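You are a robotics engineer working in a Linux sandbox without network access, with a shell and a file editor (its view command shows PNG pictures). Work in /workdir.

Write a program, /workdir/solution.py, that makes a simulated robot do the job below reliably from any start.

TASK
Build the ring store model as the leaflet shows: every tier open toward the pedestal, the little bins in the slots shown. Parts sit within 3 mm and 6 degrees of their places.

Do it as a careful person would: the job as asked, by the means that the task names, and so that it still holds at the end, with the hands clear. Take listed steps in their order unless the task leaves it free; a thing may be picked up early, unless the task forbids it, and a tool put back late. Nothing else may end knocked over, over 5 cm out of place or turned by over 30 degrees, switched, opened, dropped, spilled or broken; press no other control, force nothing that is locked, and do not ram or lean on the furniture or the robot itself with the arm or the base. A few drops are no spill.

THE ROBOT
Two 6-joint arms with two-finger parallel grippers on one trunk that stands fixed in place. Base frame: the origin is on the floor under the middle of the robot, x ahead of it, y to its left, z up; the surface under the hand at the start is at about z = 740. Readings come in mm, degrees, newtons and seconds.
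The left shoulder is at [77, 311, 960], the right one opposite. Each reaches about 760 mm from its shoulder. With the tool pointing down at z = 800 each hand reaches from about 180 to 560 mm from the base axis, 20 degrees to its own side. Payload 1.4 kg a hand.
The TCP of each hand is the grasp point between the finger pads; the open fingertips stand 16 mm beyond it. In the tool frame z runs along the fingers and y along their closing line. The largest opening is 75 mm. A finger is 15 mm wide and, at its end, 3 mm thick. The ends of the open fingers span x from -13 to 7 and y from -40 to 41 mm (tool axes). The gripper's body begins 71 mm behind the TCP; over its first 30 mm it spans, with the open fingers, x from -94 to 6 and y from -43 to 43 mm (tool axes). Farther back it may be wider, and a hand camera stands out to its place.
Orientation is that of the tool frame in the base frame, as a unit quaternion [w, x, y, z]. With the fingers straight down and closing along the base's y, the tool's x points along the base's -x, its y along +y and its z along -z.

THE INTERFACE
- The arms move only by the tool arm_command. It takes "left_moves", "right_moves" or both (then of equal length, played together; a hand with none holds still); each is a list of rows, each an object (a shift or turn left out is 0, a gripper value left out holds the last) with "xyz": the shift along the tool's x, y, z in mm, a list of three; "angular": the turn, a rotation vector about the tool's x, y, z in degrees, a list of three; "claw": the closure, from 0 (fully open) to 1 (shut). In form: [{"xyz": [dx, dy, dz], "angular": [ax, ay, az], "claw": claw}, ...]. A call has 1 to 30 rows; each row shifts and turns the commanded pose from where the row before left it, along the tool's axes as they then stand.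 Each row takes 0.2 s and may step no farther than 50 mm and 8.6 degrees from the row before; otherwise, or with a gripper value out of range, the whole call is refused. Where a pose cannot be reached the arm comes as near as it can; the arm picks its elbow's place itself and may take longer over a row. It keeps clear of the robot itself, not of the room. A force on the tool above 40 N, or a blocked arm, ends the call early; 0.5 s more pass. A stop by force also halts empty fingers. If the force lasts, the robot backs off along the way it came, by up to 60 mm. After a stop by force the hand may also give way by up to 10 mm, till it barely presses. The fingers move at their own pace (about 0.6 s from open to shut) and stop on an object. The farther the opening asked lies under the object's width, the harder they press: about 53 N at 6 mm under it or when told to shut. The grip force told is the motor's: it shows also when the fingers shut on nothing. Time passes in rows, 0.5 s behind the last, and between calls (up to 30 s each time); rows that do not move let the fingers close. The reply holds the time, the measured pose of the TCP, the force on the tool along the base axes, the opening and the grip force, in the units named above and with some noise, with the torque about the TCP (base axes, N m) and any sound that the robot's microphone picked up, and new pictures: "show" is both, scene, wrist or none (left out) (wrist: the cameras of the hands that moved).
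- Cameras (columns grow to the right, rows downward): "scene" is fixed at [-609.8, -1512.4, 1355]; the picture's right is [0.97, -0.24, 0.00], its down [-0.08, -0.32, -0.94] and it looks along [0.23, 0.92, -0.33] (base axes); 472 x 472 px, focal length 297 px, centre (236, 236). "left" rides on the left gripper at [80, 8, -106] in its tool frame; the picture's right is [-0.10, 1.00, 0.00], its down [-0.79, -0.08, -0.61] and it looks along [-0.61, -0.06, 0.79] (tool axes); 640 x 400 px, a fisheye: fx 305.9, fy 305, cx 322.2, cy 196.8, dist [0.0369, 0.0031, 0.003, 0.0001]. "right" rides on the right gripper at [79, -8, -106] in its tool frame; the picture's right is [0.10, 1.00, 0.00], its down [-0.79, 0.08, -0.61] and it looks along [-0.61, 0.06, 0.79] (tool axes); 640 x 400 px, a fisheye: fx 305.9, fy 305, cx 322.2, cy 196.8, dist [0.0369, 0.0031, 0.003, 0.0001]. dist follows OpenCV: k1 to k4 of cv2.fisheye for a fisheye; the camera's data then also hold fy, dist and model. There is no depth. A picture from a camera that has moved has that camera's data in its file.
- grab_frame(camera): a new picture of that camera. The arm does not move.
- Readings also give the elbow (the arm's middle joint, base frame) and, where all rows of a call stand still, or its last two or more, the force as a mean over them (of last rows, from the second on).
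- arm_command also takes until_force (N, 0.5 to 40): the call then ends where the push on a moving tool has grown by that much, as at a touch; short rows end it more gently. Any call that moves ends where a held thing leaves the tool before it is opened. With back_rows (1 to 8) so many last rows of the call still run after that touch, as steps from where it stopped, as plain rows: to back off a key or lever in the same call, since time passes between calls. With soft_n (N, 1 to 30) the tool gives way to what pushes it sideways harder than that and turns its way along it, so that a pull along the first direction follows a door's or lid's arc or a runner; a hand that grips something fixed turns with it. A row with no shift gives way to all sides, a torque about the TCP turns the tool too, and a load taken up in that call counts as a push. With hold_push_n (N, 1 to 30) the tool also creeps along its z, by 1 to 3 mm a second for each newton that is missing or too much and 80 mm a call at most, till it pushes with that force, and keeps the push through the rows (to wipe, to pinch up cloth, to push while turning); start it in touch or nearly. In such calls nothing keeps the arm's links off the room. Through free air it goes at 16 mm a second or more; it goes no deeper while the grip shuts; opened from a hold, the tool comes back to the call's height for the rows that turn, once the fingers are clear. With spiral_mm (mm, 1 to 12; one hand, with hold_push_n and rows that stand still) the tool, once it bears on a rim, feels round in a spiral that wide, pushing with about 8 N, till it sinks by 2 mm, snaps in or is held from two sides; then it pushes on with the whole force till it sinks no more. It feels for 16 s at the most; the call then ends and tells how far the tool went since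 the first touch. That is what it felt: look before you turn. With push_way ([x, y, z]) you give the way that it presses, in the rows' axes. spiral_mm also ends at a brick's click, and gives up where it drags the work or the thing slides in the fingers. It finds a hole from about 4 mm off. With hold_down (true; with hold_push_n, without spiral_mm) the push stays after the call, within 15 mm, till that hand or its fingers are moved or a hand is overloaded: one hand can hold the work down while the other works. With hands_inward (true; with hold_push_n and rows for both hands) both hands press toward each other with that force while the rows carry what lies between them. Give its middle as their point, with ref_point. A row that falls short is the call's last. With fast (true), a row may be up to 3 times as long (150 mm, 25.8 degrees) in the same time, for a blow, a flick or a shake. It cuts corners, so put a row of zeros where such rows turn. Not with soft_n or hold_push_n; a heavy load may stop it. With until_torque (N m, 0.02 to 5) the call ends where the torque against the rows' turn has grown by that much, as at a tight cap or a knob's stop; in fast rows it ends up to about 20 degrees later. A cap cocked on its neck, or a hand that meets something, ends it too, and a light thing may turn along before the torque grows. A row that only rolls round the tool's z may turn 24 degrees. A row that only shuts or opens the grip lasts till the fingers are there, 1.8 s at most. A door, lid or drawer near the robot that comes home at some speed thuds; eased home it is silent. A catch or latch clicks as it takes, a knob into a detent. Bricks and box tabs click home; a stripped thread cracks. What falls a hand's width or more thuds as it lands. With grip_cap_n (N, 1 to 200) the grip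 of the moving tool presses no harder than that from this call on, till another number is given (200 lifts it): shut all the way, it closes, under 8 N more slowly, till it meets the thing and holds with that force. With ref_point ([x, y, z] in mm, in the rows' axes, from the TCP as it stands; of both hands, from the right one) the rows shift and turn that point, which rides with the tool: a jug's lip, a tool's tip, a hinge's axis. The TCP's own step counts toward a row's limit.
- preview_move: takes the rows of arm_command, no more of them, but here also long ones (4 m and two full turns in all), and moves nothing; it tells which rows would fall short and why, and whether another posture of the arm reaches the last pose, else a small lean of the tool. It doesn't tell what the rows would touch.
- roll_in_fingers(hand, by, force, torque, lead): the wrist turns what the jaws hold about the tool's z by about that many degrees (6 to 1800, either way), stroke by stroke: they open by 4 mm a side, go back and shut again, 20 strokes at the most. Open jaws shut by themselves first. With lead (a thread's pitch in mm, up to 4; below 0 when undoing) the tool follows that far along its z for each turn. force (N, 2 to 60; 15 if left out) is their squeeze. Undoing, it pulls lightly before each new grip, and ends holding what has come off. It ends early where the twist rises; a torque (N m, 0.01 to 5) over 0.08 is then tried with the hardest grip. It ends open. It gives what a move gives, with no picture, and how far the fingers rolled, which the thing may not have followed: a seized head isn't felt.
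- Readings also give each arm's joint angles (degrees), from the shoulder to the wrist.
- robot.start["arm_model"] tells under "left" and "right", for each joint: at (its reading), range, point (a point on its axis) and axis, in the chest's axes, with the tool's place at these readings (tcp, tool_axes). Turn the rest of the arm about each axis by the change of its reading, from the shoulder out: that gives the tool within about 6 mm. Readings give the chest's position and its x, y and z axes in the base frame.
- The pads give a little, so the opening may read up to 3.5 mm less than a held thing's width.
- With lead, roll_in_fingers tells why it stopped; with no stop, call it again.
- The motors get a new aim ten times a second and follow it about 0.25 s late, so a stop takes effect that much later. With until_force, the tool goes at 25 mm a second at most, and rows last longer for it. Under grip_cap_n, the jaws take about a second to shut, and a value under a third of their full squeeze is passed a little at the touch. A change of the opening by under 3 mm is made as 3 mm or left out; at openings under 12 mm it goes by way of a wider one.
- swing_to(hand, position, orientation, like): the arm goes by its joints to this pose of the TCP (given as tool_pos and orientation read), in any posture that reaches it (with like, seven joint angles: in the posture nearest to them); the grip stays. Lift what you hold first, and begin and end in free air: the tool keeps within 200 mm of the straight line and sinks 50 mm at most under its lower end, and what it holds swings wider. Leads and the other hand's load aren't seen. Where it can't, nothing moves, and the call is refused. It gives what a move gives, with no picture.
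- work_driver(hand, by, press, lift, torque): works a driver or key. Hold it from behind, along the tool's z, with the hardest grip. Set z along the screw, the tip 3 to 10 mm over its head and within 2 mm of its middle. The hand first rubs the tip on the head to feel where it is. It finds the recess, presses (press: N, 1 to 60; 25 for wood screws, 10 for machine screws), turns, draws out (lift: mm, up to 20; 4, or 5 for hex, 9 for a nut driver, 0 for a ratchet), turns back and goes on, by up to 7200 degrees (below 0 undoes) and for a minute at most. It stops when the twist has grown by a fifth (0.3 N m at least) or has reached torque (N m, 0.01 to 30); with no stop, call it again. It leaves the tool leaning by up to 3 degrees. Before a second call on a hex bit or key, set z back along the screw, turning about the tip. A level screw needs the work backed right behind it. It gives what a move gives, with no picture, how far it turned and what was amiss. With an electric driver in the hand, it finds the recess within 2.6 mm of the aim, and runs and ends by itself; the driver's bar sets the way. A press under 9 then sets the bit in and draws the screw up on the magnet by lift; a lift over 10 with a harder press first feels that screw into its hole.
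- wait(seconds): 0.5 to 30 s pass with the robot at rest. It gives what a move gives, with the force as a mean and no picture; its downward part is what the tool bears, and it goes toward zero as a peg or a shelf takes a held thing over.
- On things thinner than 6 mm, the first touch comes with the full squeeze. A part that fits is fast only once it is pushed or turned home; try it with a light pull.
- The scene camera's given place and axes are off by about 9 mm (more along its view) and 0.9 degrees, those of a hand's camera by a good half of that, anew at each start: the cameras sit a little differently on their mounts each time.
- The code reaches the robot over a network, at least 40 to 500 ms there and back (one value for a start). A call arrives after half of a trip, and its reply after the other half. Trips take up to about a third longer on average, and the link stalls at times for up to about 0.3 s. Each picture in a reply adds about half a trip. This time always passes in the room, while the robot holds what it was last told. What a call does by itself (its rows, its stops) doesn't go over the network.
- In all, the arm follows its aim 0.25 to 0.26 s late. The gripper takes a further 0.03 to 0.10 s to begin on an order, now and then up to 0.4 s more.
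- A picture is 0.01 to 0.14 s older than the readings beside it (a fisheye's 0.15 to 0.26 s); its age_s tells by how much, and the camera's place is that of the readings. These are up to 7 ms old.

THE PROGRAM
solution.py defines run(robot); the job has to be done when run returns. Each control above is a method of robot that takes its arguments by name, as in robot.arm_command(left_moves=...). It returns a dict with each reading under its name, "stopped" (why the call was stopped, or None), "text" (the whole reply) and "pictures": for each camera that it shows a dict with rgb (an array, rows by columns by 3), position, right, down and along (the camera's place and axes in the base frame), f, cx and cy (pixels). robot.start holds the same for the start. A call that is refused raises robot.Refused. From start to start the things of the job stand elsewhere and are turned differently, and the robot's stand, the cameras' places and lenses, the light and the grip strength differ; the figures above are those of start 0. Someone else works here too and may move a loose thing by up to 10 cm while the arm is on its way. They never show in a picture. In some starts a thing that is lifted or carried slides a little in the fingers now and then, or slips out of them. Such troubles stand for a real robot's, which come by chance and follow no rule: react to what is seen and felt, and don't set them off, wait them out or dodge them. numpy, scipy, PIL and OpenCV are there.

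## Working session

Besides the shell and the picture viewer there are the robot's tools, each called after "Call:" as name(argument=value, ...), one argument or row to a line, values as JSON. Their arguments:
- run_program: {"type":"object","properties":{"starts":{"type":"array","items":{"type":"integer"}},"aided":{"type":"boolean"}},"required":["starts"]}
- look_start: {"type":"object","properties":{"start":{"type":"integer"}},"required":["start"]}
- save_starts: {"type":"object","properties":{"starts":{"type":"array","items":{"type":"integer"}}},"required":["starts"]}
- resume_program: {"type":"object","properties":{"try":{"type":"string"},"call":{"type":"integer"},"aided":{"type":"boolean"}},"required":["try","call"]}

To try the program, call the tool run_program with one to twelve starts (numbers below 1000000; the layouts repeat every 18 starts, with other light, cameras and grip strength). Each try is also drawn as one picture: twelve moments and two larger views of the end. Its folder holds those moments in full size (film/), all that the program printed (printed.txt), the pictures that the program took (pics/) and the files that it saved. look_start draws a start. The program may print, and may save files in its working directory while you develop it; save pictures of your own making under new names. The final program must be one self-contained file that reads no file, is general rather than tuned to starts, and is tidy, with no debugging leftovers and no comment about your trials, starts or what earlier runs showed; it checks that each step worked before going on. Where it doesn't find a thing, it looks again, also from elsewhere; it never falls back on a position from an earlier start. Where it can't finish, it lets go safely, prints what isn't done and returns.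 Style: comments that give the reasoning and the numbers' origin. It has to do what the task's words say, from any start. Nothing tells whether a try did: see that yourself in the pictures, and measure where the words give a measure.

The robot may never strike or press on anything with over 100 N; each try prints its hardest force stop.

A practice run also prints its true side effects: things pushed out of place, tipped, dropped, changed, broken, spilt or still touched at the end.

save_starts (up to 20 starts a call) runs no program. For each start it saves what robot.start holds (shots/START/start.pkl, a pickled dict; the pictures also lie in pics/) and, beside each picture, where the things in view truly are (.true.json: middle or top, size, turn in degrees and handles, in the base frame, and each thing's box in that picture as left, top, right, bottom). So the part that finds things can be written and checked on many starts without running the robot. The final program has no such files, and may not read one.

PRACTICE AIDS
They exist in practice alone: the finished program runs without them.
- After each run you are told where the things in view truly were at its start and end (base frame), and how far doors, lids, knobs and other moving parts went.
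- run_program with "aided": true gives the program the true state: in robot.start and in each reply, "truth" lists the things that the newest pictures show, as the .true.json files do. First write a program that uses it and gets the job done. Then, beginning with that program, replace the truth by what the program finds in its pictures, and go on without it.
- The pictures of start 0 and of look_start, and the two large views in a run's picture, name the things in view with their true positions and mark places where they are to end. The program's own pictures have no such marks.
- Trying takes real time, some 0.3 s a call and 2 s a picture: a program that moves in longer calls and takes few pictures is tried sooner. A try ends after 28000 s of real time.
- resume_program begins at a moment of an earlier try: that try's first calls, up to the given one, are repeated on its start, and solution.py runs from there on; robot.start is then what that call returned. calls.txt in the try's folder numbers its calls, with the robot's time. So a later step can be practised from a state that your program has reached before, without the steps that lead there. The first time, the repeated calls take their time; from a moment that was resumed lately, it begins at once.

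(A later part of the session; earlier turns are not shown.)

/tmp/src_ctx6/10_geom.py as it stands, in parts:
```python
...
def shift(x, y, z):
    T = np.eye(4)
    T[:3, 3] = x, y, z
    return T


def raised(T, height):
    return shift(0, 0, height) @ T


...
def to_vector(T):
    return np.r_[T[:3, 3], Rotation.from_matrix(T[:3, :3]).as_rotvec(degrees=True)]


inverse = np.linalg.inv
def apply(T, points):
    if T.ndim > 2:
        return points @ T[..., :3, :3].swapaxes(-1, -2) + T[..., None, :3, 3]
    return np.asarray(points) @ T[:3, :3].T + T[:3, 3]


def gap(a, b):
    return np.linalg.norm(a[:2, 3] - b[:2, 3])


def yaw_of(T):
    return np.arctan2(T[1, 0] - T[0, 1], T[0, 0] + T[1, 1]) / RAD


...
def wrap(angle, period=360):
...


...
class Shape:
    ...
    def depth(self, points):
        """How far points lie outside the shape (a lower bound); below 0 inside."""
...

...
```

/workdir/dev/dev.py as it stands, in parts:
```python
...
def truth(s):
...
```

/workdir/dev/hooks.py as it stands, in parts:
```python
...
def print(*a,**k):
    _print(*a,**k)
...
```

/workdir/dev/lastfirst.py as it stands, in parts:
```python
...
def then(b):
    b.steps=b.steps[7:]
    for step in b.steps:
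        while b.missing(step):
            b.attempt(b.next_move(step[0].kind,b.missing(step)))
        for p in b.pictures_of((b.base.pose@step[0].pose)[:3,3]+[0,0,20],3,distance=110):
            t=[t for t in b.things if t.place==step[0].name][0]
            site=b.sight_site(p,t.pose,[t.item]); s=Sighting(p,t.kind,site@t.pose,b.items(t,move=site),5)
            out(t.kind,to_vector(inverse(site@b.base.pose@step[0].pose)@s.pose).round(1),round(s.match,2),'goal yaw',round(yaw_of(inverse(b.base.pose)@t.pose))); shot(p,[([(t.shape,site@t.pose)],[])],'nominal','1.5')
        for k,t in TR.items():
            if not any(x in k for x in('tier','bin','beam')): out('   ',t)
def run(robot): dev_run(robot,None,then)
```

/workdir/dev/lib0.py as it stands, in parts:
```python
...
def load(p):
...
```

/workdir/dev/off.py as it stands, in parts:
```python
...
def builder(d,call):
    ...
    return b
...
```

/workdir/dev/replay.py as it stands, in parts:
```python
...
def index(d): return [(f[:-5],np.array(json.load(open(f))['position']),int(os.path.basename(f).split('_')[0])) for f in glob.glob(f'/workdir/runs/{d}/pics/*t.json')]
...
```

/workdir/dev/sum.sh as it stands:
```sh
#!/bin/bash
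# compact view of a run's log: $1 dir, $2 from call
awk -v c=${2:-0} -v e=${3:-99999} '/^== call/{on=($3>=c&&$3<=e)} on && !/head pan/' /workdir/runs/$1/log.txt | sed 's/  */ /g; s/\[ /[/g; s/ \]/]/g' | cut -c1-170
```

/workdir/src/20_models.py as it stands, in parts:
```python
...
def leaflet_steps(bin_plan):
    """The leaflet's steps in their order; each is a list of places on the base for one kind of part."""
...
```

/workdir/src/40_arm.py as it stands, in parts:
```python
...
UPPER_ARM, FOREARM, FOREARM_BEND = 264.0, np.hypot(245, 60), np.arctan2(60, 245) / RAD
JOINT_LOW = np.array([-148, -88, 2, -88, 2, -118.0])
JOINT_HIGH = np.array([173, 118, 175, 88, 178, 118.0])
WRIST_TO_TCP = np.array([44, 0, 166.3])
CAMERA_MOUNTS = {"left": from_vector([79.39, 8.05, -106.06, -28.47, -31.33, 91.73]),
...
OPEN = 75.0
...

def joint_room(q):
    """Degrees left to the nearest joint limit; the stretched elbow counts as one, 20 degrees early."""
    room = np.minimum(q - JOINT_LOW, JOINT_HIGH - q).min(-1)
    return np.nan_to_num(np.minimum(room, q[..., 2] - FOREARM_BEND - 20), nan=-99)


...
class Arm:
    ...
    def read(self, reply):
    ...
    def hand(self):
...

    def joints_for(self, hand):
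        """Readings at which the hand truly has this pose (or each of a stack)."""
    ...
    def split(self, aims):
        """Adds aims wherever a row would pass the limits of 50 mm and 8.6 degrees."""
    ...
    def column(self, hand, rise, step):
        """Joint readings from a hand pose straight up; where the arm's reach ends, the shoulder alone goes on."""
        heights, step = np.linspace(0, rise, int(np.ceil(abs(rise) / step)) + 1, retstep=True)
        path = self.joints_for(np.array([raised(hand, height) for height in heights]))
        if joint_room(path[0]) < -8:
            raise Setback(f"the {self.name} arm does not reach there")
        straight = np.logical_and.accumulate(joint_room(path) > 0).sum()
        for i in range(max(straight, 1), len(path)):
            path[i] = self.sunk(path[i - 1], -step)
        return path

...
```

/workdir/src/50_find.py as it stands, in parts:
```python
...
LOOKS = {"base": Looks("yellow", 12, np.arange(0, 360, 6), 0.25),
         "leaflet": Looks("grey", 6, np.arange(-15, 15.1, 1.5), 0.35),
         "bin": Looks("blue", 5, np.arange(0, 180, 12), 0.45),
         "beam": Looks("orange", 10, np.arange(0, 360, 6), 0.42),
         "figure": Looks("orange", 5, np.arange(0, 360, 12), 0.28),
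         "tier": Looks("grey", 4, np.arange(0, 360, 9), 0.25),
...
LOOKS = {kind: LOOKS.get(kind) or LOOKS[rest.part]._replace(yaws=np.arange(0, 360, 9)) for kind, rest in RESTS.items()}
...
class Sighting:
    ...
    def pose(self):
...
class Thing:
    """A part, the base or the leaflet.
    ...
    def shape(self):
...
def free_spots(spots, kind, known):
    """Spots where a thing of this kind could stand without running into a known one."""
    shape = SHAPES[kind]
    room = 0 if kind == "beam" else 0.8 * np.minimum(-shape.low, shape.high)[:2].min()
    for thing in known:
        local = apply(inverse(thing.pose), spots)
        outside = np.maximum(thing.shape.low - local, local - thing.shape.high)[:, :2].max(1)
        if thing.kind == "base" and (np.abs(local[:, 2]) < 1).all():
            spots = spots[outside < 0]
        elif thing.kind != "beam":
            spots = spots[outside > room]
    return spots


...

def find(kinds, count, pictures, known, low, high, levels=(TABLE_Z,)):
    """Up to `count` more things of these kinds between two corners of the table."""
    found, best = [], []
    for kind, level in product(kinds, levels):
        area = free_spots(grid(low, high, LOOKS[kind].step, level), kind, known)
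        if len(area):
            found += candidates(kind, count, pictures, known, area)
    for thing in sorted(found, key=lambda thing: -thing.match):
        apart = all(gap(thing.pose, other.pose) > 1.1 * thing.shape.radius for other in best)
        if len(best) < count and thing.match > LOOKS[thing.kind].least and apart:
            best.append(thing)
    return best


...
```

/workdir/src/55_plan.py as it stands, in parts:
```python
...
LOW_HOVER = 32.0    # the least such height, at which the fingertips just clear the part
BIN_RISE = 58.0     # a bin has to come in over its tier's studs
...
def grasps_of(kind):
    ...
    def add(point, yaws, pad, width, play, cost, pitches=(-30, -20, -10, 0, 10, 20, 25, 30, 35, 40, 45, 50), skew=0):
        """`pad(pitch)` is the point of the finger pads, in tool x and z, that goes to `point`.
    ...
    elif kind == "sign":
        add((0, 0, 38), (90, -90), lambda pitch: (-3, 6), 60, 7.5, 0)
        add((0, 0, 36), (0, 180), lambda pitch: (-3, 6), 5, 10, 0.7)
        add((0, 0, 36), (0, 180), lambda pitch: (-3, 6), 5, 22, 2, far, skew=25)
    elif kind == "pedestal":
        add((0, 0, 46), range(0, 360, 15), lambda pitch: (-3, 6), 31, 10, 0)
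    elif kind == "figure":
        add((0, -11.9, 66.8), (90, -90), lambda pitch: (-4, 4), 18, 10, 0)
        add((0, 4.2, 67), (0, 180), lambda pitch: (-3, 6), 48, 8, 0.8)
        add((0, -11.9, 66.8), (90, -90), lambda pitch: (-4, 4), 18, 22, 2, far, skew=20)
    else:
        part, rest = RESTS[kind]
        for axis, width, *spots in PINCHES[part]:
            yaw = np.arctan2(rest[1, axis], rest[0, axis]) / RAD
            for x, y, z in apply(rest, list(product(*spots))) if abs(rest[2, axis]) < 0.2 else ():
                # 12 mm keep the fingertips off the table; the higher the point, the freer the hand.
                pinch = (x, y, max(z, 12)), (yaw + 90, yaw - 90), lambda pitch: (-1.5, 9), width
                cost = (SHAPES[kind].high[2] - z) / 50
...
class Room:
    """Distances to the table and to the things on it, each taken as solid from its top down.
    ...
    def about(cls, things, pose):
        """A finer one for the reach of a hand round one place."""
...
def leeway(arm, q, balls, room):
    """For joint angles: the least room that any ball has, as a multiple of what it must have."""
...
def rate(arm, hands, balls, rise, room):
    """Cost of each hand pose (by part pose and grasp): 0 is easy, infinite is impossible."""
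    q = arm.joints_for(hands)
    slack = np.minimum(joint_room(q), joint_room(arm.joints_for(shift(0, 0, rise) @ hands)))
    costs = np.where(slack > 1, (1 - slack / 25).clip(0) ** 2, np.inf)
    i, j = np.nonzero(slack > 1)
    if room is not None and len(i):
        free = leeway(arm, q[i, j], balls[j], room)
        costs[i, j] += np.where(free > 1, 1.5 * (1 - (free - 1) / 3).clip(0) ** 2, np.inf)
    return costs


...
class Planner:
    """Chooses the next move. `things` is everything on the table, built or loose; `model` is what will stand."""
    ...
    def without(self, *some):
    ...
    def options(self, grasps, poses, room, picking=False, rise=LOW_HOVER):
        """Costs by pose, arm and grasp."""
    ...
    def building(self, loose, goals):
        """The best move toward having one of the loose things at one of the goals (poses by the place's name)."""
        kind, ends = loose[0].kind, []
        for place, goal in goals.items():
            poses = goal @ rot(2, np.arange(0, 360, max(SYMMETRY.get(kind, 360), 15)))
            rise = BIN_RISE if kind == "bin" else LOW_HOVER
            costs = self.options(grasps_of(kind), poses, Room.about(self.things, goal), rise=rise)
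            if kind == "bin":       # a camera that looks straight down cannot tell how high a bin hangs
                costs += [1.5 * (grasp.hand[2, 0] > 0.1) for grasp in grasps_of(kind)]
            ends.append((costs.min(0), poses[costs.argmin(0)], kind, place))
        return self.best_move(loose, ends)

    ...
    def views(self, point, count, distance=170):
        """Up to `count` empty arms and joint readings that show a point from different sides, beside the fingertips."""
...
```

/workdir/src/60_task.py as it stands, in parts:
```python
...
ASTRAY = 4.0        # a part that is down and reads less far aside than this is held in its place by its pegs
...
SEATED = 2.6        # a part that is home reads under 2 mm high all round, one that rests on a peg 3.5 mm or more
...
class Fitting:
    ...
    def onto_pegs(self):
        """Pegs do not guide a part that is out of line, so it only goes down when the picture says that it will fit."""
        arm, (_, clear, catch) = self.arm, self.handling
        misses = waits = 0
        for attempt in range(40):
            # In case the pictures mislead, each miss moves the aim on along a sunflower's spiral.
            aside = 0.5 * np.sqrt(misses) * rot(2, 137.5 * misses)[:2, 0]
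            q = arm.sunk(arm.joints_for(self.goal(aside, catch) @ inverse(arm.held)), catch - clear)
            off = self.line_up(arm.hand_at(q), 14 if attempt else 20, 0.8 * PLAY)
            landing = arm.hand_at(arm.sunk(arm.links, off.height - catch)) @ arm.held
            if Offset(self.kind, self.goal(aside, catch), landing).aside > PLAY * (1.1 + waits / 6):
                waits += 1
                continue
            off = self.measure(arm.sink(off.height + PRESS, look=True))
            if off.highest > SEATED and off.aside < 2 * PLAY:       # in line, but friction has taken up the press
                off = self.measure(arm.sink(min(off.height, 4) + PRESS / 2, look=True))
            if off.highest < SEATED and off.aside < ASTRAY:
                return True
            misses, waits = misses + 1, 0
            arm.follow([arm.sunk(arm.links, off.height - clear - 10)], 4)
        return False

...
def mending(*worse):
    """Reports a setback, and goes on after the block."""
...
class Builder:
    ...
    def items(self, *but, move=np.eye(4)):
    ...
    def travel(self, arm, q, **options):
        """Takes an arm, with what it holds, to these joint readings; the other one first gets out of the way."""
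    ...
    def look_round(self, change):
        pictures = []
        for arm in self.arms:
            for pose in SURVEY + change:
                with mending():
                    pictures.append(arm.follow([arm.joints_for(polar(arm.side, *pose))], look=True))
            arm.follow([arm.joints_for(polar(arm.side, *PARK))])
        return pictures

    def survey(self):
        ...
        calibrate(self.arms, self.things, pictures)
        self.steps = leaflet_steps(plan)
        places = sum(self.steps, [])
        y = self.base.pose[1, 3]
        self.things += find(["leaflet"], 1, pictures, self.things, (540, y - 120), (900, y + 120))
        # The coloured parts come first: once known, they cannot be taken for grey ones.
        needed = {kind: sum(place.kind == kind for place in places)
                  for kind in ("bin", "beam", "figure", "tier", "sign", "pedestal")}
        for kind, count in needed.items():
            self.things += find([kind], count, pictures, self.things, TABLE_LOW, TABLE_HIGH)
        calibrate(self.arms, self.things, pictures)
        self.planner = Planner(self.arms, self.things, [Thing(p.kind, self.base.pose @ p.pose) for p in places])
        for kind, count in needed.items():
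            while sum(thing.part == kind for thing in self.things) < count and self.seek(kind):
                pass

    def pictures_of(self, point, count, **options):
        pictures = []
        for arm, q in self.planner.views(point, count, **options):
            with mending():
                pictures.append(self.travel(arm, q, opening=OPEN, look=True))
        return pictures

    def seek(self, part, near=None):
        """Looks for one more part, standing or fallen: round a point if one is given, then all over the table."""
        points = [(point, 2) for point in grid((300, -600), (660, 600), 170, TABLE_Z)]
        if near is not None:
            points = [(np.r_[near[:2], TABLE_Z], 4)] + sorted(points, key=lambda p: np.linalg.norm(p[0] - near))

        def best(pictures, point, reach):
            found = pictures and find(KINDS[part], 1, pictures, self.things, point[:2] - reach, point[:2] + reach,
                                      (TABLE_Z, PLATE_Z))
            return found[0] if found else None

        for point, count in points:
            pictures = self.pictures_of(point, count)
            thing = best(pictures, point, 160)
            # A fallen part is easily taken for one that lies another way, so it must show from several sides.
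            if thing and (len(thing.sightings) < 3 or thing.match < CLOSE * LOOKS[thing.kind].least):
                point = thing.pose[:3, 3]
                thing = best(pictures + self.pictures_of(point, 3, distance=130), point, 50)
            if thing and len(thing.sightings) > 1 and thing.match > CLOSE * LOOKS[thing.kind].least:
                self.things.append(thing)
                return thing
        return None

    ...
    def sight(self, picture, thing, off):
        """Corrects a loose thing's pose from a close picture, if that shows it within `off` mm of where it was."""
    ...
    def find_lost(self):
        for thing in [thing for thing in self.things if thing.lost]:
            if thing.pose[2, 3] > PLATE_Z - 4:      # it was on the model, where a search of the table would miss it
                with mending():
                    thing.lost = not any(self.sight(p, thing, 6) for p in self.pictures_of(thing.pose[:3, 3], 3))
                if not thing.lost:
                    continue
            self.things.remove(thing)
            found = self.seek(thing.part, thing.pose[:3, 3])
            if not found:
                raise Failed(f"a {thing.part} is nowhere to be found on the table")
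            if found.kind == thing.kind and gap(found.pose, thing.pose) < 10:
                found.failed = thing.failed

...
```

```bash
cd /workdir && cat dev/off.py; cat > /tmp/a.py <<'E'
exec(open('/workdir/dev/off.py').read())
b=builder('036_start27',616)
goal=b.base.pose@b.steps[-1][0].pose
print(to_vector(goal).round())
room=Room.about(b.things,goal)
for g in grasps_of('figure'):
    if not np.allclose(g.hand,g.pick): continue
    o=[]
    for arm in b.arms:
        q=arm.joints_for(goal@g.hand); q2=arm.joints_for(raised(goal@g.hand,32))
        s=min(joint_room(q),joint_room(q2))
        o.append(f"{s:5.0f} {leeway(arm,q,g.balls,room) if s>-90 else 0:5.1f}")
    if any(float(x.split()[0])>-30 for x in o): print(g.width,round(wrap(yaw_of(g.hand@rot(1,180)))),round(np.arcsin(-g.hand[2,0])/RAD),o)
E
python /tmp/a.py
```

```text
# offline planning from a saved state
exec(open('/workdir/dev/replay.py').read())
import resource
def builder(d,call):
    S=pickle.load(open(f'/workdir/runs/{d}/st/{call}.pkl','rb')); b=Builder(Fake(_st)); b.steps=[[Place(*p) for p in s] for s in S['steps']]
    for k,T,p,f in S['things']: t=Thing(k,T); t.place=p; b.things.append(t)
    b.base=b.things[0]; b.planner=Planner(b.arms,b.things,[Thing(p.kind,b.base.pose@p.pose) for s in b.steps for p in s]); b.planner.table=S['table']
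    for a,x in zip(b.arms,S['arms']): a.__dict__.update(x); a.q=a.aim.copy()
    return b
def gname(arm,g):
    H=g.hand; return f"{arm.name[0].upper()}w{g.width}y{wrap(yaw_of(H@rot(1,180))):.0f}p{np.arcsin(-H[2,0])/RAD:.0f}{'' if np.allclose(H,g.pick) else 'S'}"
def show(m): return f"{m.thing.kind} {to_vector(m.thing.pose)[[0,1,5]].round()} {gname(m.arm,m.grasp)} cost {m.cost:.1f} -> {m.place or to_vector(m.goal)[[0,1,5]].round()}"
def mem(): return resource.getrusage(resource.RUSAGE_SELF).ru_maxrss//1024
[590.  -7. 802.   0.   0.  92.]
18 90 -30 ['  -29   1.2', '  -34   1.2']
18 -90 40 ['  -99   0.0', '   -4   1.0']
18 -90 45 ['    3  -0.4', '   15  -0.4']
18 -90 50 ['   18  -2.0', '   26  -2.0']
```

```bash
cd /workdir && dev/sum.sh 036_start27 365 600 | grep -v cand | sed 's/site.*load/load/' | cut -c1-110 | awk 'NR<22 || NR>50' | head -90
```

```text
== call 365 real 621 beam [600. 306. -95.] Lw9y-18p-10 cost 1.2 -> beam 
 sight 0.82 moved [2.8 1.2 -0. -0.]
 sight 0.88 moved [-1.3 0.5 1.8 -0.1]
 grip 0 7.9 30.8
 372 rel [1.3 -5.6 62.4 -1.4 -0.1 1.2] load 0.77 [-0.8 -1. 0.3] f [4. -1. 2.]
 376 rel [-2. -1.1 14.7 -1.3 1. 0.1] load 0.76 [0.3 -0.2 0.5] f [0. 2. 2.]
 377 rel [-0.9 0.8 2.8 -0.6 0.4 -0.] load 0.75 [-0. -0.5 -0.4] f [-2. 2. 4.]
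 378 rel [-1. 0.8 3.2 -0.8 0.5 -0.] load 0.75 [0.1 -0.4 0.] f [-4. 3. 6.]
 382 rel [-0.8 -0.5 12.5 -0.9 0.6 0.1] load 0.79 [0.1 -0.1 0.] f [-1. 0. 2.]
 383 rel [-1.1 0.2 2.9 -0.4 0.4 0.1] load 0.75 [0. -0.1 -0.1] f [-3. 3. 4.]
 384 rel [-1.2 0.2 2.8 -0.4 0.5 0.] load 0.75 [0.1 0.1 0.2] f [-7. 5. 4.]
 387 rel [-1.7 -1.2 13.1 -1. 0.5 -0.2] load 0.78 [-0.2 -0.2 0.1] f [-0. 1. 2.]
 388 rel [-0.7 0.3 3.7 -0.2 -0. -0.2] load 0.73 [-0. -0.4 -0.1] f [-2. 2. 4.]
 389 rel [-0.6 0.3 2.6 -0.2 -0.3 -0.1] load 0.74 [0.1 -0.2 -0.4] f [-4. 4. 5.]
 393 rel [-0.7 -0.5 13.6 -1.2 0.6 -0.3] load 0.79 [-0. -0.2 0.] f [-0. 1. 1.]
 398 rel [-0.6 -1.6 14.7 -0.9 1.4 -0.2] load 0.81 [0.1 0.2 0.7] f [-0. 0. 2.]
 399 rel [0.4 0.2 3.2 -0.1 0.2 -0.2] load 0.75 [-0.2 0.1 -0.5] f [-3. 3. 4.]
 400 rel [0.4 0.1 3. -0.1 -0.1 -0.2] load 0.75 [-0.1 -0. -0.3] f [-8. 5. 5.]
 404 rel [-0.9 0.3 13.9 -0.7 0.4 -0.2] load 0.80 [0.1 0.1 -0.1] f [0. 0. 2.]
 405 rel [-0.8 0.4 3.2 0.1 0.3 -0.1] load 0.75 [0.1 0.2 0.4] f [-3. 3. 4.]
 406 rel [-0.6 0.3 3.2 0.1 0.2 -0.1] load 0.74 [-0.1 -0.2 -0.1] f [-5. 3. 5.]
 474 rel [-0.1 0.5 2.1 -0.2 -0. 0.] load 0.73 [0.2 -0.1 -0.3] f [-7. 4. 3.]
 grip 27 26.9 0.1
 sits True [0.9 0.4 0.4] [-0.7 0.2 0.4 0.2] site 0.54
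== call 477 real 888 sign [593. 384. 117.] Lw5y-180p50 cost 2.5 -> sign 
 sight -0.00 moved [-0. -0. 0. 0.]
!! Setback: a sign is not where it was.
 seek sign 562 -> ('sign', array([256., -172., 740., 6.]), 0.74)
== call 562 real 1056 sign [256. -172. 6.] Rw60y90p10 cost 3.5 -> [350. -130. 15.] 
 sight 0.81 moved [-0.6 0.9 1.7 -0.2]
 sight 0.76 moved [-0.8 -0.5 0.8 -0.2]
 grip 0 59.5 13.2
 grip 75.0 74.6 0.2
 sight 0.84 moved [0.4 0.4 1.3 0.3]
== call 575 real 1070 sign [351. -127. 15.] Lw5y0p50 cost 2.3 -> sign 
 sight 0.82 moved [-2.9 -4.7 -3. -0.3]
 sight 0.63 moved [-1.4 1.7 1.6 -0.1]
 grip 0 4.6 17.5
 586 rel [-7.4 7.5 53.9 1.2 1.1 0.4] load 0.64 [-0.6 0.6 0.5] f [1. -1. 3.]
 590 rel [1.4 2.8 11.6 1. -0.3 0.4] load 0.64 [-0.1 0.8 -0.2] f [-2. 1. 3.]
 591 rel [1.6 -0.5 1.7 0.1 -0.3 0.6] load 0.66 [0.1 -0.1 -0.1] f [-8. 2. 4.]
 grip 25 24.5 0.1
 sits True [1.7 0.6 0.7] [1.5 -0.4 0.4 0.5] site 0.48
== call 594 real 1097 pedestal [337. -485. 1.] Rw31y30p50 cost 1.2 -> pedestal 
 sight 0.57 moved [-3.3 -0.1 -0.1 -0.]
 sight 0.67 moved [1.8 2.7 0.2 -0.]
 grip 0 30.0 13.5
 603 rel [0.3 9.3 61.2 -0. 0.8 0.2] load 0.60 [-1.2 -1.3 -0.1] f [-13. -5. -1.]
 608 rel [2.4 -1.9 12.6 -0.4 -0.2 0.] load 0.62 [-0.2 0.3 0.1] f [1. -0. 1.]
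 609 rel [2.9 -1.2 6.9 -0.2 0.1 -0.] load 0.65 [-0.1 0.1 0.3] f [-12. -4. 4.]
 612 rel [1.6 -0.3 14.3 0. -1. 0.1] load 0.62 [0.3 -0.5 -0.5] f [0. -2. 2.]
 613 rel [1.8 1.8 -0.8 -0. -0.3 0.2] load 0.73 [-0.4 0.8 0.3] f [-2. -1. 2.]
 grip 51 51.1 0.1
 sits True [1.1 -0.7 0.6] [0.6 0.8 -1. -0.] site 0.51
```

```bash
cd /workdir && grep -h "^survey" runs/036*/log.txt | sed "s/('tier', /t/g; s/('bin', /b/g; s/), / /g" | cut -c1-250; python - <<'E'
p='src/55_plan.py'; s=open(p).read()
a='''        add((0, 4.2, 67), (0, 180), lambda pitch: (-3, 6), 48, 8, 0.8)
'''
assert a in s
s=s.replace(a,a+'''        add((0, 24, 73), (-90,), lambda pitch: (-2, 8), 18, 10, 1.5, np.arange(25, 46, 2.5))      # for the longest reach
''')
open(p,'w').write(s)
E
cat > dev/ends.py <<'E'
# best placing cost per layout and place, with the calibrations of several real runs
exec(open('/workdir/dev/off.py').read())
cal=[builder(d,24).arms for d in ('036_start27','036_start28','036_start29','036_start30','036_start31','036_start35','034_start18','034_start19')]
steps=leaflet_steps(np.ones((3,3),bool))
for s in map(int,sys.argv[1:]) if sys.argv[1:] else range(18):
    B=[T for k,T in truth(s) if k=='base'][0]; things=[Thing('base',B)]; out=[]
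    for step in steps:
        for p in step:
            goal=B@p.pose; kind=p.kind
            if kind not in('tier','bin') or '3' in p.name or '1' in p.name:
                others=[Thing(x.kind,B@x.pose) for x in step if x is not p]
                room=Room.about(things+others,goal); poses=goal@rot(2,np.arange(0,360,max(SYMMETRY.get(kind,360),15))); c=[]
                for arms in cal:
                    pl=Planner.__new__(Planner); pl.arms=arms
                    k=pl.options(grasps_of(kind),poses,room,rise=BIN_RISE if kind=='bin' else LOW_HOVER)+[g.cost for g in grasps_of(kind)]
                    c.append((k.min(),np.isfinite(k.min(0)).sum()))
                c=np.array(c)
                if c[:,0].max()>2 or c[:,1].min()<3: out.append(f"{p.name.replace(' of the','').replace(' tower','')} {c[:,0].min():.1f}-{c[:,0].max():.1f} n{c[:,1].min():.0f}")
        things+=[Thing(x.kind,B@x.pose) for x in step]
    print(s,to_vector(B)[[0,1,5]].round(),out,flush=True)
E
time python dev/ends.py
```

```text
survey 129 [('base', 0.59 ('leaflet', 0.7 b0.84 b0.83 b0.83 b0.82 b0.82 b0.81 b0.81 ('beam', 0.73 ('figure', 0.57 t0.47 t0.45 t0.44 t0.43 t0.4 t0.4 t0.37 t0.32 t0.31 ('sign', 0.68 ('pedestal', 0.48)]
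survey 123 [('base', 0.61 ('leaflet', 0.67 b0.82 b0.81 b0.81 b0.81 b0.8 b0.8 b0.76 ('beam', 0.65 ('figure', 0.58 t0.46 t0.41 t0.4 t0.39 t0.37 t0.37 t0.36 t0.36 t0.33 ('sign', 0.67 ('pedestal', 0.57)]
survey 131 [('base', 0.61 ('leaflet', 0.61 b0.82 b0.81 b0.79 b0.79 b0.77 b0.76 b0.68 ('beam', 0.71 ('figure', 0.49 t0.44 t0.44 t0.44 t0.43 t0.43 t0.4 t0.4 t0.37 t0.36 ('sign', 0.65 ('pedestal', 0.52)]
survey 125 [('base', 0.62 ('leaflet', 0.69 b0.81 b0.81 b0.8 b0.77 b0.77 b0.72 b0.7 ('beam', 0.68 ('figure', 0.56 t0.5 t0.47 t0.44 t0.41 t0.41 t0.39 t0.37 t0.37 t0.33 ('sign', 0.57 ('pedestal', 0.61)]
survey 123 [('base', 0.6 ('leaflet', 0.69 b0.81 b0.79 b0.78 b0.78 b0.78 b0.77 b0.77 ('beam', 0.68 ('figure', 0.54 t0.5 t0.48 t0.46 t0.45 t0.43 t0.42 t0.41 t0.36 t0.34 ('sign', 0.63 ('pedestal', 0.6)]
survey 122 [('base', 0.61 ('leaflet', 0.67 b0.81 b0.81 b0.8 b0.79 b0.79 b0.77 b0.77 ('beam', 0.76 ('figure', 0.56 t0.46 t0.44 t0.42 t0.42 t0.41 t0.4 t0.39 t0.37 t0.32 ('sign', 0.64 ('pedestal', 0.63)]
0 [478.  46. -88.] []
1 [495. -10. -90.] []
2 [ 417. -162. -179.] []
3 [445. -10. -90.] []
4 [ 441. -156.  -94.] []
5 [ 404. -174.  -89.] []
6 [473. -31. -77.] []
7 [395. -10. -90.] []
8 [433.  30. -89.] []
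9 [512.  -7.  92.] ['figure 2.6-3.4 n1']
10 [495.  10. 175.] ['bin 3 left 1.5-1.8 n2']
11 [ 485. -112.   80.] []
12 [471. -53. -89.] []
13 [395. -60. -90.] []
14 [423.   3. -97.] []
15 [445.  40. -90.] []
16 [437. -95. -89.] []
17 [383.  40.   2.] []
real	1m23.480s
user	1m16.350s
sys	0m6.173s
```

```bash
cd /workdir && python - <<'E'
from PIL import Image
im=Image.open('runs/036_start27/m/477.jpg'); print(im.size); im.crop((0,0,1520,380)).save('/tmp/a.jpg')
import pickle,numpy as np
S=pickle.load(open('runs/036_start27/st/24.pkl','rb'))
print([(k,T[:2,3].round().tolist()) for k,T,p,f in S['things']])
E
dev/sum.sh 036_start27 477 478 | grep "cand sign \[" | cut -c1-80 | head -20
```

```text
(1520, 760)
[('base', [518.0, -9.0]), ('leaflet', [696.0, -33.0]), ('bin', [525.0, -375.0]), ('bin', [560.0, -215.0]), ('bin', [339.0, -369.0]), ('bin', [387.0, -201.0]), ('bin', [470.0, -506.0]), ('bin', [664.0, -452.0]), ('bin', [348.0, -91.0]), ('beam', [600.0, 306.0]), ('figure', [412.0, -293.0]), ('tier', [280.0, 200.0]), ('tier', [462.0, 202.0]), ('tier', [320.0, 76.0]), ('tier', [399.0, 432.0]), ('tier', [496.0, 320.0]), ('tier', [390.0, 337.0]), ('tier', [298.0, 289.0]), ('tier', [285.0, 370.0]), ('tier', [479.0, 433.0]), ('sign', [593.0, 384.0]), ('pedestal', [337.0, -485.0])]
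 cand sign [566. 133. 740. 167.] 0.27 n1 0s
 cand sign [403. 105. 740. 89.] 0.38 n2 0s
 cand sign [446. 92. 754. 51.] 0.33 n1 0s
 cand sign [403. 97. 740. 90.] 0.28 n4 1s
 cand sign [445. 94. 754. 61.] 0.40 n4 1s
 cand sign [509. 27. 754. 58.] 0.76 n1 0s
 cand sign [509. 28. 754. 58.] 0.74 n1 0s
 cand sign [422. 695. 740. 94.] 0.24 n2 0s
 cand sign [225. 125. 740. 89.] 0.23 n2 0s
 cand sign [413. -10. 754. 93.] 0.48 n2 0s
 cand sign [414. -16. 754. 91.] 0.51 n4 1s
 cand sign [530. -35. 754. 139.] 0.18 n1 0s
 cand sign [601. -75. 754. 39.] -0.08 n3 1s
 cand sign [448. -106. 754. 125.] 0.39 n1 0s
 cand sign [256. -165. 740. 13.] 0.58 n2 0s
 cand sign [453. 25. 754. 96.] 0.75 n1 0s
 cand sign [416. -17. 754. 87.] 0.41 n4 1s
 cand sign [686. -203. 740. 88.] 0.31 n1 0s
 cand sign [256. -171. 740. 6.] 0.68 n2 0s
 cand sign [453. -111. 754. 128.] 0.53 n1 0s
```

View /tmp/a.jpg

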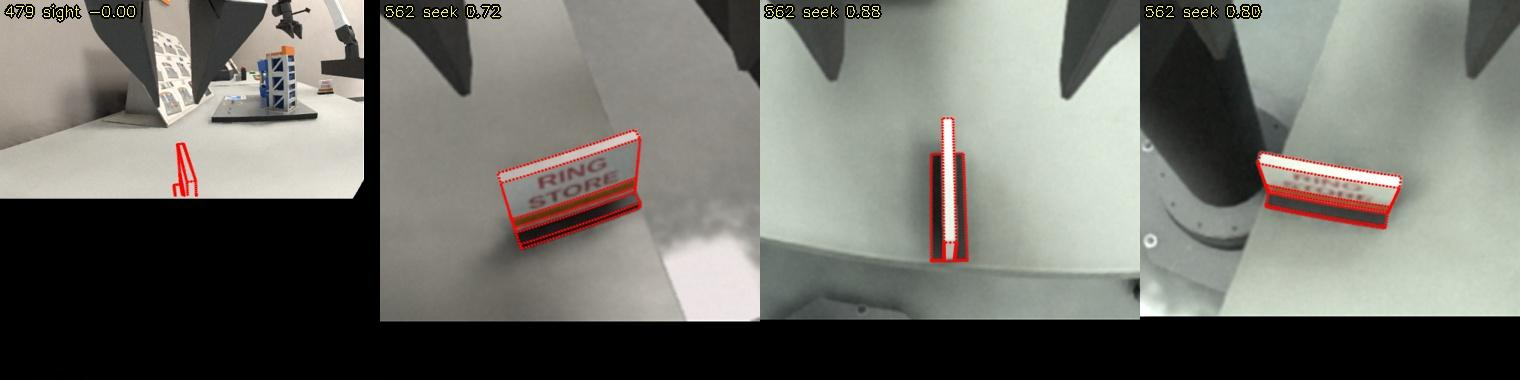

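```bash
cd /workdir && python /tmp/a.py; sed -n '/^class Shape/,$p' src/10_geom.py; dev/sum.sh 036_start35 109 110 | grep -v cand
```

```text
[590.  -7. 802.   0.   0.  92.]
18 90 -30 ['  -29   1.2', '  -34   1.2']
18 -90 40 ['  -99   0.0', '   -4   1.0']
18 -90 45 ['    3  -0.4', '   15  -0.4']
18 -90 50 ['   18  -2.0', '   26  -2.0']
18 -90 33 ['  -99   0.0', '   -9   2.4']
18 -90 35 ['  -99   0.0', '    5   1.5']
18 -90 38 ['   -0   0.6', '   13   0.6']
18 -90 40 ['    9  -0.3', '   20  -0.3']
18 -90 43 ['   17  -1.2', '   25  -1.2']
18 -90 45 ['   22  -2.0', '   30  -2.0']
class Shape:
    """Convex solids, with points sampled along the edges that a picture can show.

    An edge is a STEP in brightness, a ROUND side that shows only as an outline,
    the middle of a printed YELLOW line, or the outline of a BLUE thing.
    `prints` are (kind, from, to, normal) of lines drawn on a face.
    """

    def __init__(self, solids, prints=(), spacing=2.0, blue=False):
        self.solids = solids
        self.take_measure()
        planes, edges = [], []
        for corners in solids:
            hull = ConvexHull(corners)
            planes.append(np.unique(hull.equations.round(4), axis=0))
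            normals = hull.equations[:, :3]
            for i, others in enumerate(hull.neighbors):
                for k, j in enumerate(others):
                    bend = normals[i] @ normals[j]
                    if i < j and bend < 0.999:
                        a, b = corners[np.delete(hull.simplices[i], k)]
                        kind = BLUE if blue else ROUND if bend > 0.68 else STEP
                        edges.append((kind, a, b, normals[i], normals[j]))
        self.planes = np.vstack(planes)
        ends = np.cumsum([0] + [len(p) for p in planes])
        self.faces = [slice(a, b) for a, b in zip(ends, ends[1:])]      # each solid's rows of the planes
        edges += [(kind, np.array(a, float), np.array(b, float), n, n) for kind, a, b, n in prints]
        rows = []
        for kind, a, b, n1, n2 in edges:
            count = max(1, int(round(np.linalg.norm(b - a) / spacing)))
            for t in (np.arange(count) + 0.5) / count:
                rows.append(np.r_[a + t * (b - a), unit(b - a), n1, n2, kind])
        rows = np.array(rows)
        p, n1, n2 = rows[:, :3], rows[:, 6:9], rows[:, 9:12]
        # Where another solid continues a face, the edge between them does not show.
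        bend = np.sum(n1 * n2, 1, keepdims=True)
        over1 = self.depth(p + 0.05 * n1 - 0.2 * unit(n2 - bend * n1)) < 0
        over2 = self.depth(p + 0.05 * n2 - 0.2 * unit(n1 - bend * n2)) < 0
        beyond = self.depth(p + 0.1 * (n1 + n2)) < 0
        crease = beyond & (over1 != over2)
        keep = crease | ~(over1 | over2 | beyond)
        n1[crease & over1] = n2[crease & over1]
        n2[crease & over2] = n1[crease & over2]
        self.points, self.tangents = p[keep], rows[keep, 3:6]
        self.normals1, self.normals2 = n1[keep], n2[keep]
        self.kinds = rows[keep, 12].astype(int)

    def placed(self, T):
        """The same shape in another frame."""
        shape = copy(self)
        shape.solids = [apply(T, corners) for corners in self.solids]
        shape.planes, shape.points = self.planes @ inverse(T), apply(T, self.points)
        shape.tangents, shape.normals1, shape.normals2 = (
            v @ T[:3, :3].T for v in (self.tangents, self.normals1, self.normals2))
        shape.take_measure()
        return shape

    def take_measure(self):
        self.corners = np.vstack(self.solids)
        self.low, self.high = self.corners.min(0), self.corners.max(0)
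        self.centre = (self.low + self.high) / 2
        self.radius = np.linalg.norm(self.corners - self.centre, axis=1).max()

    def depth(self, points):
        """How far points lie outside the shape (a lower bound); below 0 inside."""
        heights = self.planes[:, :3] @ points.T + self.planes[:, 3:]
        return np.min([heights[i].max(0) for i in self.faces], 0)

    def showing(self, eye):
        """Indices of the edge points that show from eye, and the way out of the shape at each."""
        view = unit(eye - self.points)
        facing1, facing2 = np.sum(view * self.normals1, 1), np.sum(view * self.normals2, 1)
        outline = (self.kinds == ROUND) | (self.kinds == BLUE)
        i = np.flatnonzero(np.where(outline, facing1 * facing2 < 0, np.maximum(facing1, facing2) > 0.03))
        outward = unit(self.normals1[i] + self.normals2[i])
        lifted = self.points[i] + 0.25 * outward
        # A blue outline must not have more blue behind it either.
        keep = ~self.hides(eye, lifted + 80 * (self.kinds[i, None] == BLUE) * unit(lifted - eye))
        return i[keep], outward[keep]

    def hides(self, eye, points, margin=0.0):
        """Which points lie behind the shape (grown by margin) as seen from eye."""
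        rays, middle = points - eye, self.centre - eye
        lengths, reach = np.einsum("ij,ij->i", rays, rays), rays @ middle
        along = (reach / lengths).clip(0, 1)
        near = middle @ middle - along * (2 * reach - along * lengths) < (self.radius + margin) ** 2
        hidden = np.zeros(len(points), bool)
        if near.any():
            slope = (self.planes[:, :3] @ rays[near].T).astype(np.float32)
            height = (self.planes[:, :3] @ eye + self.planes[:, 3] - margin).astype(np.float32)[:, None]
            slope[slope == 0] = 1e-9
            t = -height / slope
            enter, leave = np.where(slope < 0, t, 0), np.where(slope > 0, t, 1)
            hidden[near] = np.any([enter[i].max(0, initial=0) < leave[i].min(0, initial=1) for i in self.faces], 0)
        return hidden
== call 109 real 235 tier [292. 206. 114.] Lw58y-90p0 cost 0.1 -> tier 2 of the left tower 
 sight -0.01 moved [-0. -0. 0. -0.]
!! Setback: a tier is not where it was.
 seek tier 117 -> ('tier', array([272., 257., 740., 113.]), 0.48)
```

```bash
cd /workdir && cat > dev/rep.py <<'E'
class F:
    def __init__(s,p): s.p='/workdir/'+p; s.s=open(s.p).read()
    def __call__(s,a,b):
        assert s.s.count(a)==1,(s.s.count(a),a)
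        s.s=s.s.replace(a,b); open(s.p,'w').write(s.s)
E
python - <<'E'
exec(open('/workdir/dev/rep.py').read())
rep=F('src/40_arm.py')
rep('''def joint_room(q):
    """Degrees left to the nearest joint limit; the stretched elbow counts as one, 20 degrees early."""
    room = np.minimum(q - JOINT_LOW, JOINT_HIGH - q).min(-1)
    return np.nan_to_num(np.minimum(room, q[..., 2] - FOREARM_BEND - 20), nan=-99)
''','''def joint_room(q, bend=20):
    """Degrees left to the nearest joint limit; the stretched elbow counts as one, `bend` degrees early."""
    room = np.minimum(q - JOINT_LOW, JOINT_HIGH - q).min(-1)
    return np.nan_to_num(np.minimum(room, q[..., 2] - FOREARM_BEND - bend), nan=-99)
''')
rep("if joint_room(path[0]) < -8:","if joint_room(path[0], LEAST_BEND) < -8:")
rep('''WRIST_TO_TCP =''','''LEAST_BEND = 11     # degrees; the elbow is only stretched so far where nothing else reaches
WRIST_TO_TCP =''')
rep=F('src/55_plan.py')
rep('''    q = arm.joints_for(hands)
    slack = np.minimum(joint_room(q), joint_room(arm.joints_for(shift(0, 0, rise) @ hands)))
    costs = np.where(slack > 1, (1 - slack / 25).clip(0) ** 2, np.inf)
    i, j = np.nonzero(slack > 1)
    if room is not None and len(i):
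        free = leeway(arm, q[i, j], balls[j], room)
''','''    q = np.stack([arm.joints_for(hands), arm.joints_for(shift(0, 0, rise) @ hands)])
    slack, reached = joint_room(q).min(0), joint_room(q, LEAST_BEND).min(0) > 1
    costs = np.where(reached, (1 - slack / 25).clip(0) ** 2 + 4 * (slack < 1), np.inf)
    i, j = np.nonzero(reached)
    if room is not None and len(i):
        free = leeway(arm, q[0, i, j], balls[j], room)
''')
rep('''            if kind == "bin":       # a camera that looks straight down cannot tell how high a bin hangs
''','''            if kind in ("bin", "beam"):     # a camera that looks straight down on these cannot tell their height
''')
rep("np.arange(25, 46, 2.5))      # for the longest reach","np.arange(25, 45, 1.5))      # for the longest reach")
rep=F('src/50_find.py')
rep('''def find(kinds,''','''def clash(a, b):
    """Whether two things would reach into each other by more than a fit's error."""
    return gap(a.pose, b.pose) < a.shape.radius + b.shape.radius and any(
        one.shape.depth(apply(inverse(one.pose) @ other.pose, other.shape.points)).min() < -2
        for one, other in ((a, b), (b, a)))


def find(kinds,''')
rep('''        if len(best) < count and thing.match > LOOKS[thing.kind].least and apart:
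            best.append(thing)
''','''        if len(best) < count and thing.match > LOOKS[thing.kind].least and apart:
            if not any(clash(thing, other) for other in known if other.kind not in ("base", "leaflet")):
                best.append(thing)
''')
rep=F('src/60_task.py')
rep('''            if off.highest < SEATED and off.aside < ASTRAY:
''','''            # A view can overstate the height; after several misses, the look from above has to decide.
            if off.highest < SEATED + min(misses, 5) / 4 and off.aside < ASTRAY:
''')
rep('''        for kind, count in needed.items():
            while sum(thing.part''','''        # From afar, clutter can pass for a grey part; the one that is missed in its stead would be in the way.
        for thing in [thing for thing in self.things if thing.loose and LOOKS[thing.kind].tint == "grey"]:
            if thing.match < 1.5 * LOOKS[thing.kind].least and not self.confirm(thing):
                self.things.remove(thing)
        for kind, count in needed.items():
            while sum(thing.part''')
rep('''        pictures = []
        for arm, q in self.planner.views(point, count, **options):
            with mending():
                pictures.append(self.travel(arm, q, opening=OPEN, look=True))
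        return pictures
''','''        for arm, q in self.planner.views(point, count, **options):
            with mending():
                yield self.travel(arm, q, opening=OPEN, look=True)

    def confirm(self, thing):
        """Whether a close look, from one side or another, shows a thing where it is thought to be."""
        with mending():
            return any(self.sight(picture, thing, 8) for picture in self.pictures_of(thing.pose[:3, 3], 3))
        return True
''')
rep("pictures = self.pictures_of(point, count)\n","pictures = list(self.pictures_of(point, count))\n")
rep("best(pictures + self.pictures_of(point, 3, distance=130), point, 50)","best([*pictures, *self.pictures_of(point, 3, distance=130)], point, 50)")
rep('''            if thing.pose[2, 3] > PLATE_Z - 4:      # it was on the model, where a search of the table would miss it
                with mending():
                    thing.lost = not any(self.sight(p, thing, 6) for p in self.pictures_of(thing.pose[:3, 3], 3))
                if not thing.lost:
                    continue
''','''            if thing.pose[2, 3] > PLATE_Z - 4 and self.confirm(thing):      # a search of the table would miss it
                thing.lost = False
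                continue
''')
E
python dev/ends.py 9 10; sed -n '/^def gap/,/^$/p' src/10_geom.py
```

```text
9 [512.  -7.  92.] ['figure 2.6-3.3 n6']
10 [495.  10. 175.] ['bin 3 left 1.5-1.8 n2']
def gap(a, b):
    return np.linalg.norm(a[:2, 3] - b[:2, 3])
```

```bash
cd /workdir && python - <<'E'
exec(open('/workdir/dev/rep.py').read())
rep=F('src/50_find.py')
i=rep.s.index('def clash'); j=rep.s.index('def find(kinds')
rep(rep.s[i:j],'')
rep('''            if not any(clash(thing, other) for other in known if other.kind not in ("base", "leaflet")):
                best.append(thing)
''','''            best.append(thing)
''')
rep('''        elif thing.kind != "beam":
            spots = spots[outside > room]
    return spots
''','''        elif thing.kind == "beam":      # other things can stand within its bow
            spots = spots[thing.shape.depth(local + 9 * UP) > room]
        else:
            spots = spots[outside > room]
    return spots
''')
rep('''        if len(best) < count and thing.match > LOOKS[thing.kind].least and apart:
''','''        free = len(free_spots(thing.pose[None, :3, 3], thing.kind, [other for other in known if other.loose]))
        if len(best) < count and thing.match > LOOKS[thing.kind].least and apart and free:
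''')
E
sed -n '/^def free_spots/,/^def cand/p' src/50_find.py; python - <<'E'
exec(open('/workdir/dev/off.py').read())
b=builder('036_start27',24); s=[t for t in b.things if t.kind=='sign'][0]
for t in b.things[2:]: print(t.kind,len(free_spots(t.pose[None,:3,3],t.kind,[o for o in b.without(t) if o.loose])) if 0 else len(free_spots(t.pose[None,:3,3],t.kind,[o for o in b.things if o.loose and o is not t])),end='; ')
print(free_spots(np.zeros((0,3)),'sign',b.things))
E
```

```text
def free_spots(spots, kind, known):
    """Spots where a thing of this kind could stand without running into a known one."""
    shape = SHAPES[kind]
    room = 0 if kind == "beam" else 0.8 * np.minimum(-shape.low, shape.high)[:2].min()
    for thing in known:
        local = apply(inverse(thing.pose), spots)
        outside = np.maximum(thing.shape.low - local, local - thing.shape.high)[:, :2].max(1)
        if thing.kind == "base" and (np.abs(local[:, 2]) < 1).all():
            spots = spots[outside < 0]
        elif thing.kind == "beam":      # other things can stand within its bow
            spots = spots[thing.shape.depth(local + 9 * UP) > room]
        else:
            spots = spots[outside > room]
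    return spots


def candidates(kind, count, pictures, known, area):
bin 1; bin 1; bin 1; bin 1; bin 1; bin 1; bin 1; beam 1; figure 1; tier 1; tier 1; tier 1; tier 1; tier 1; tier 1; tier 1; tier 1; tier 1; sign 0; pedestal 1; []
```

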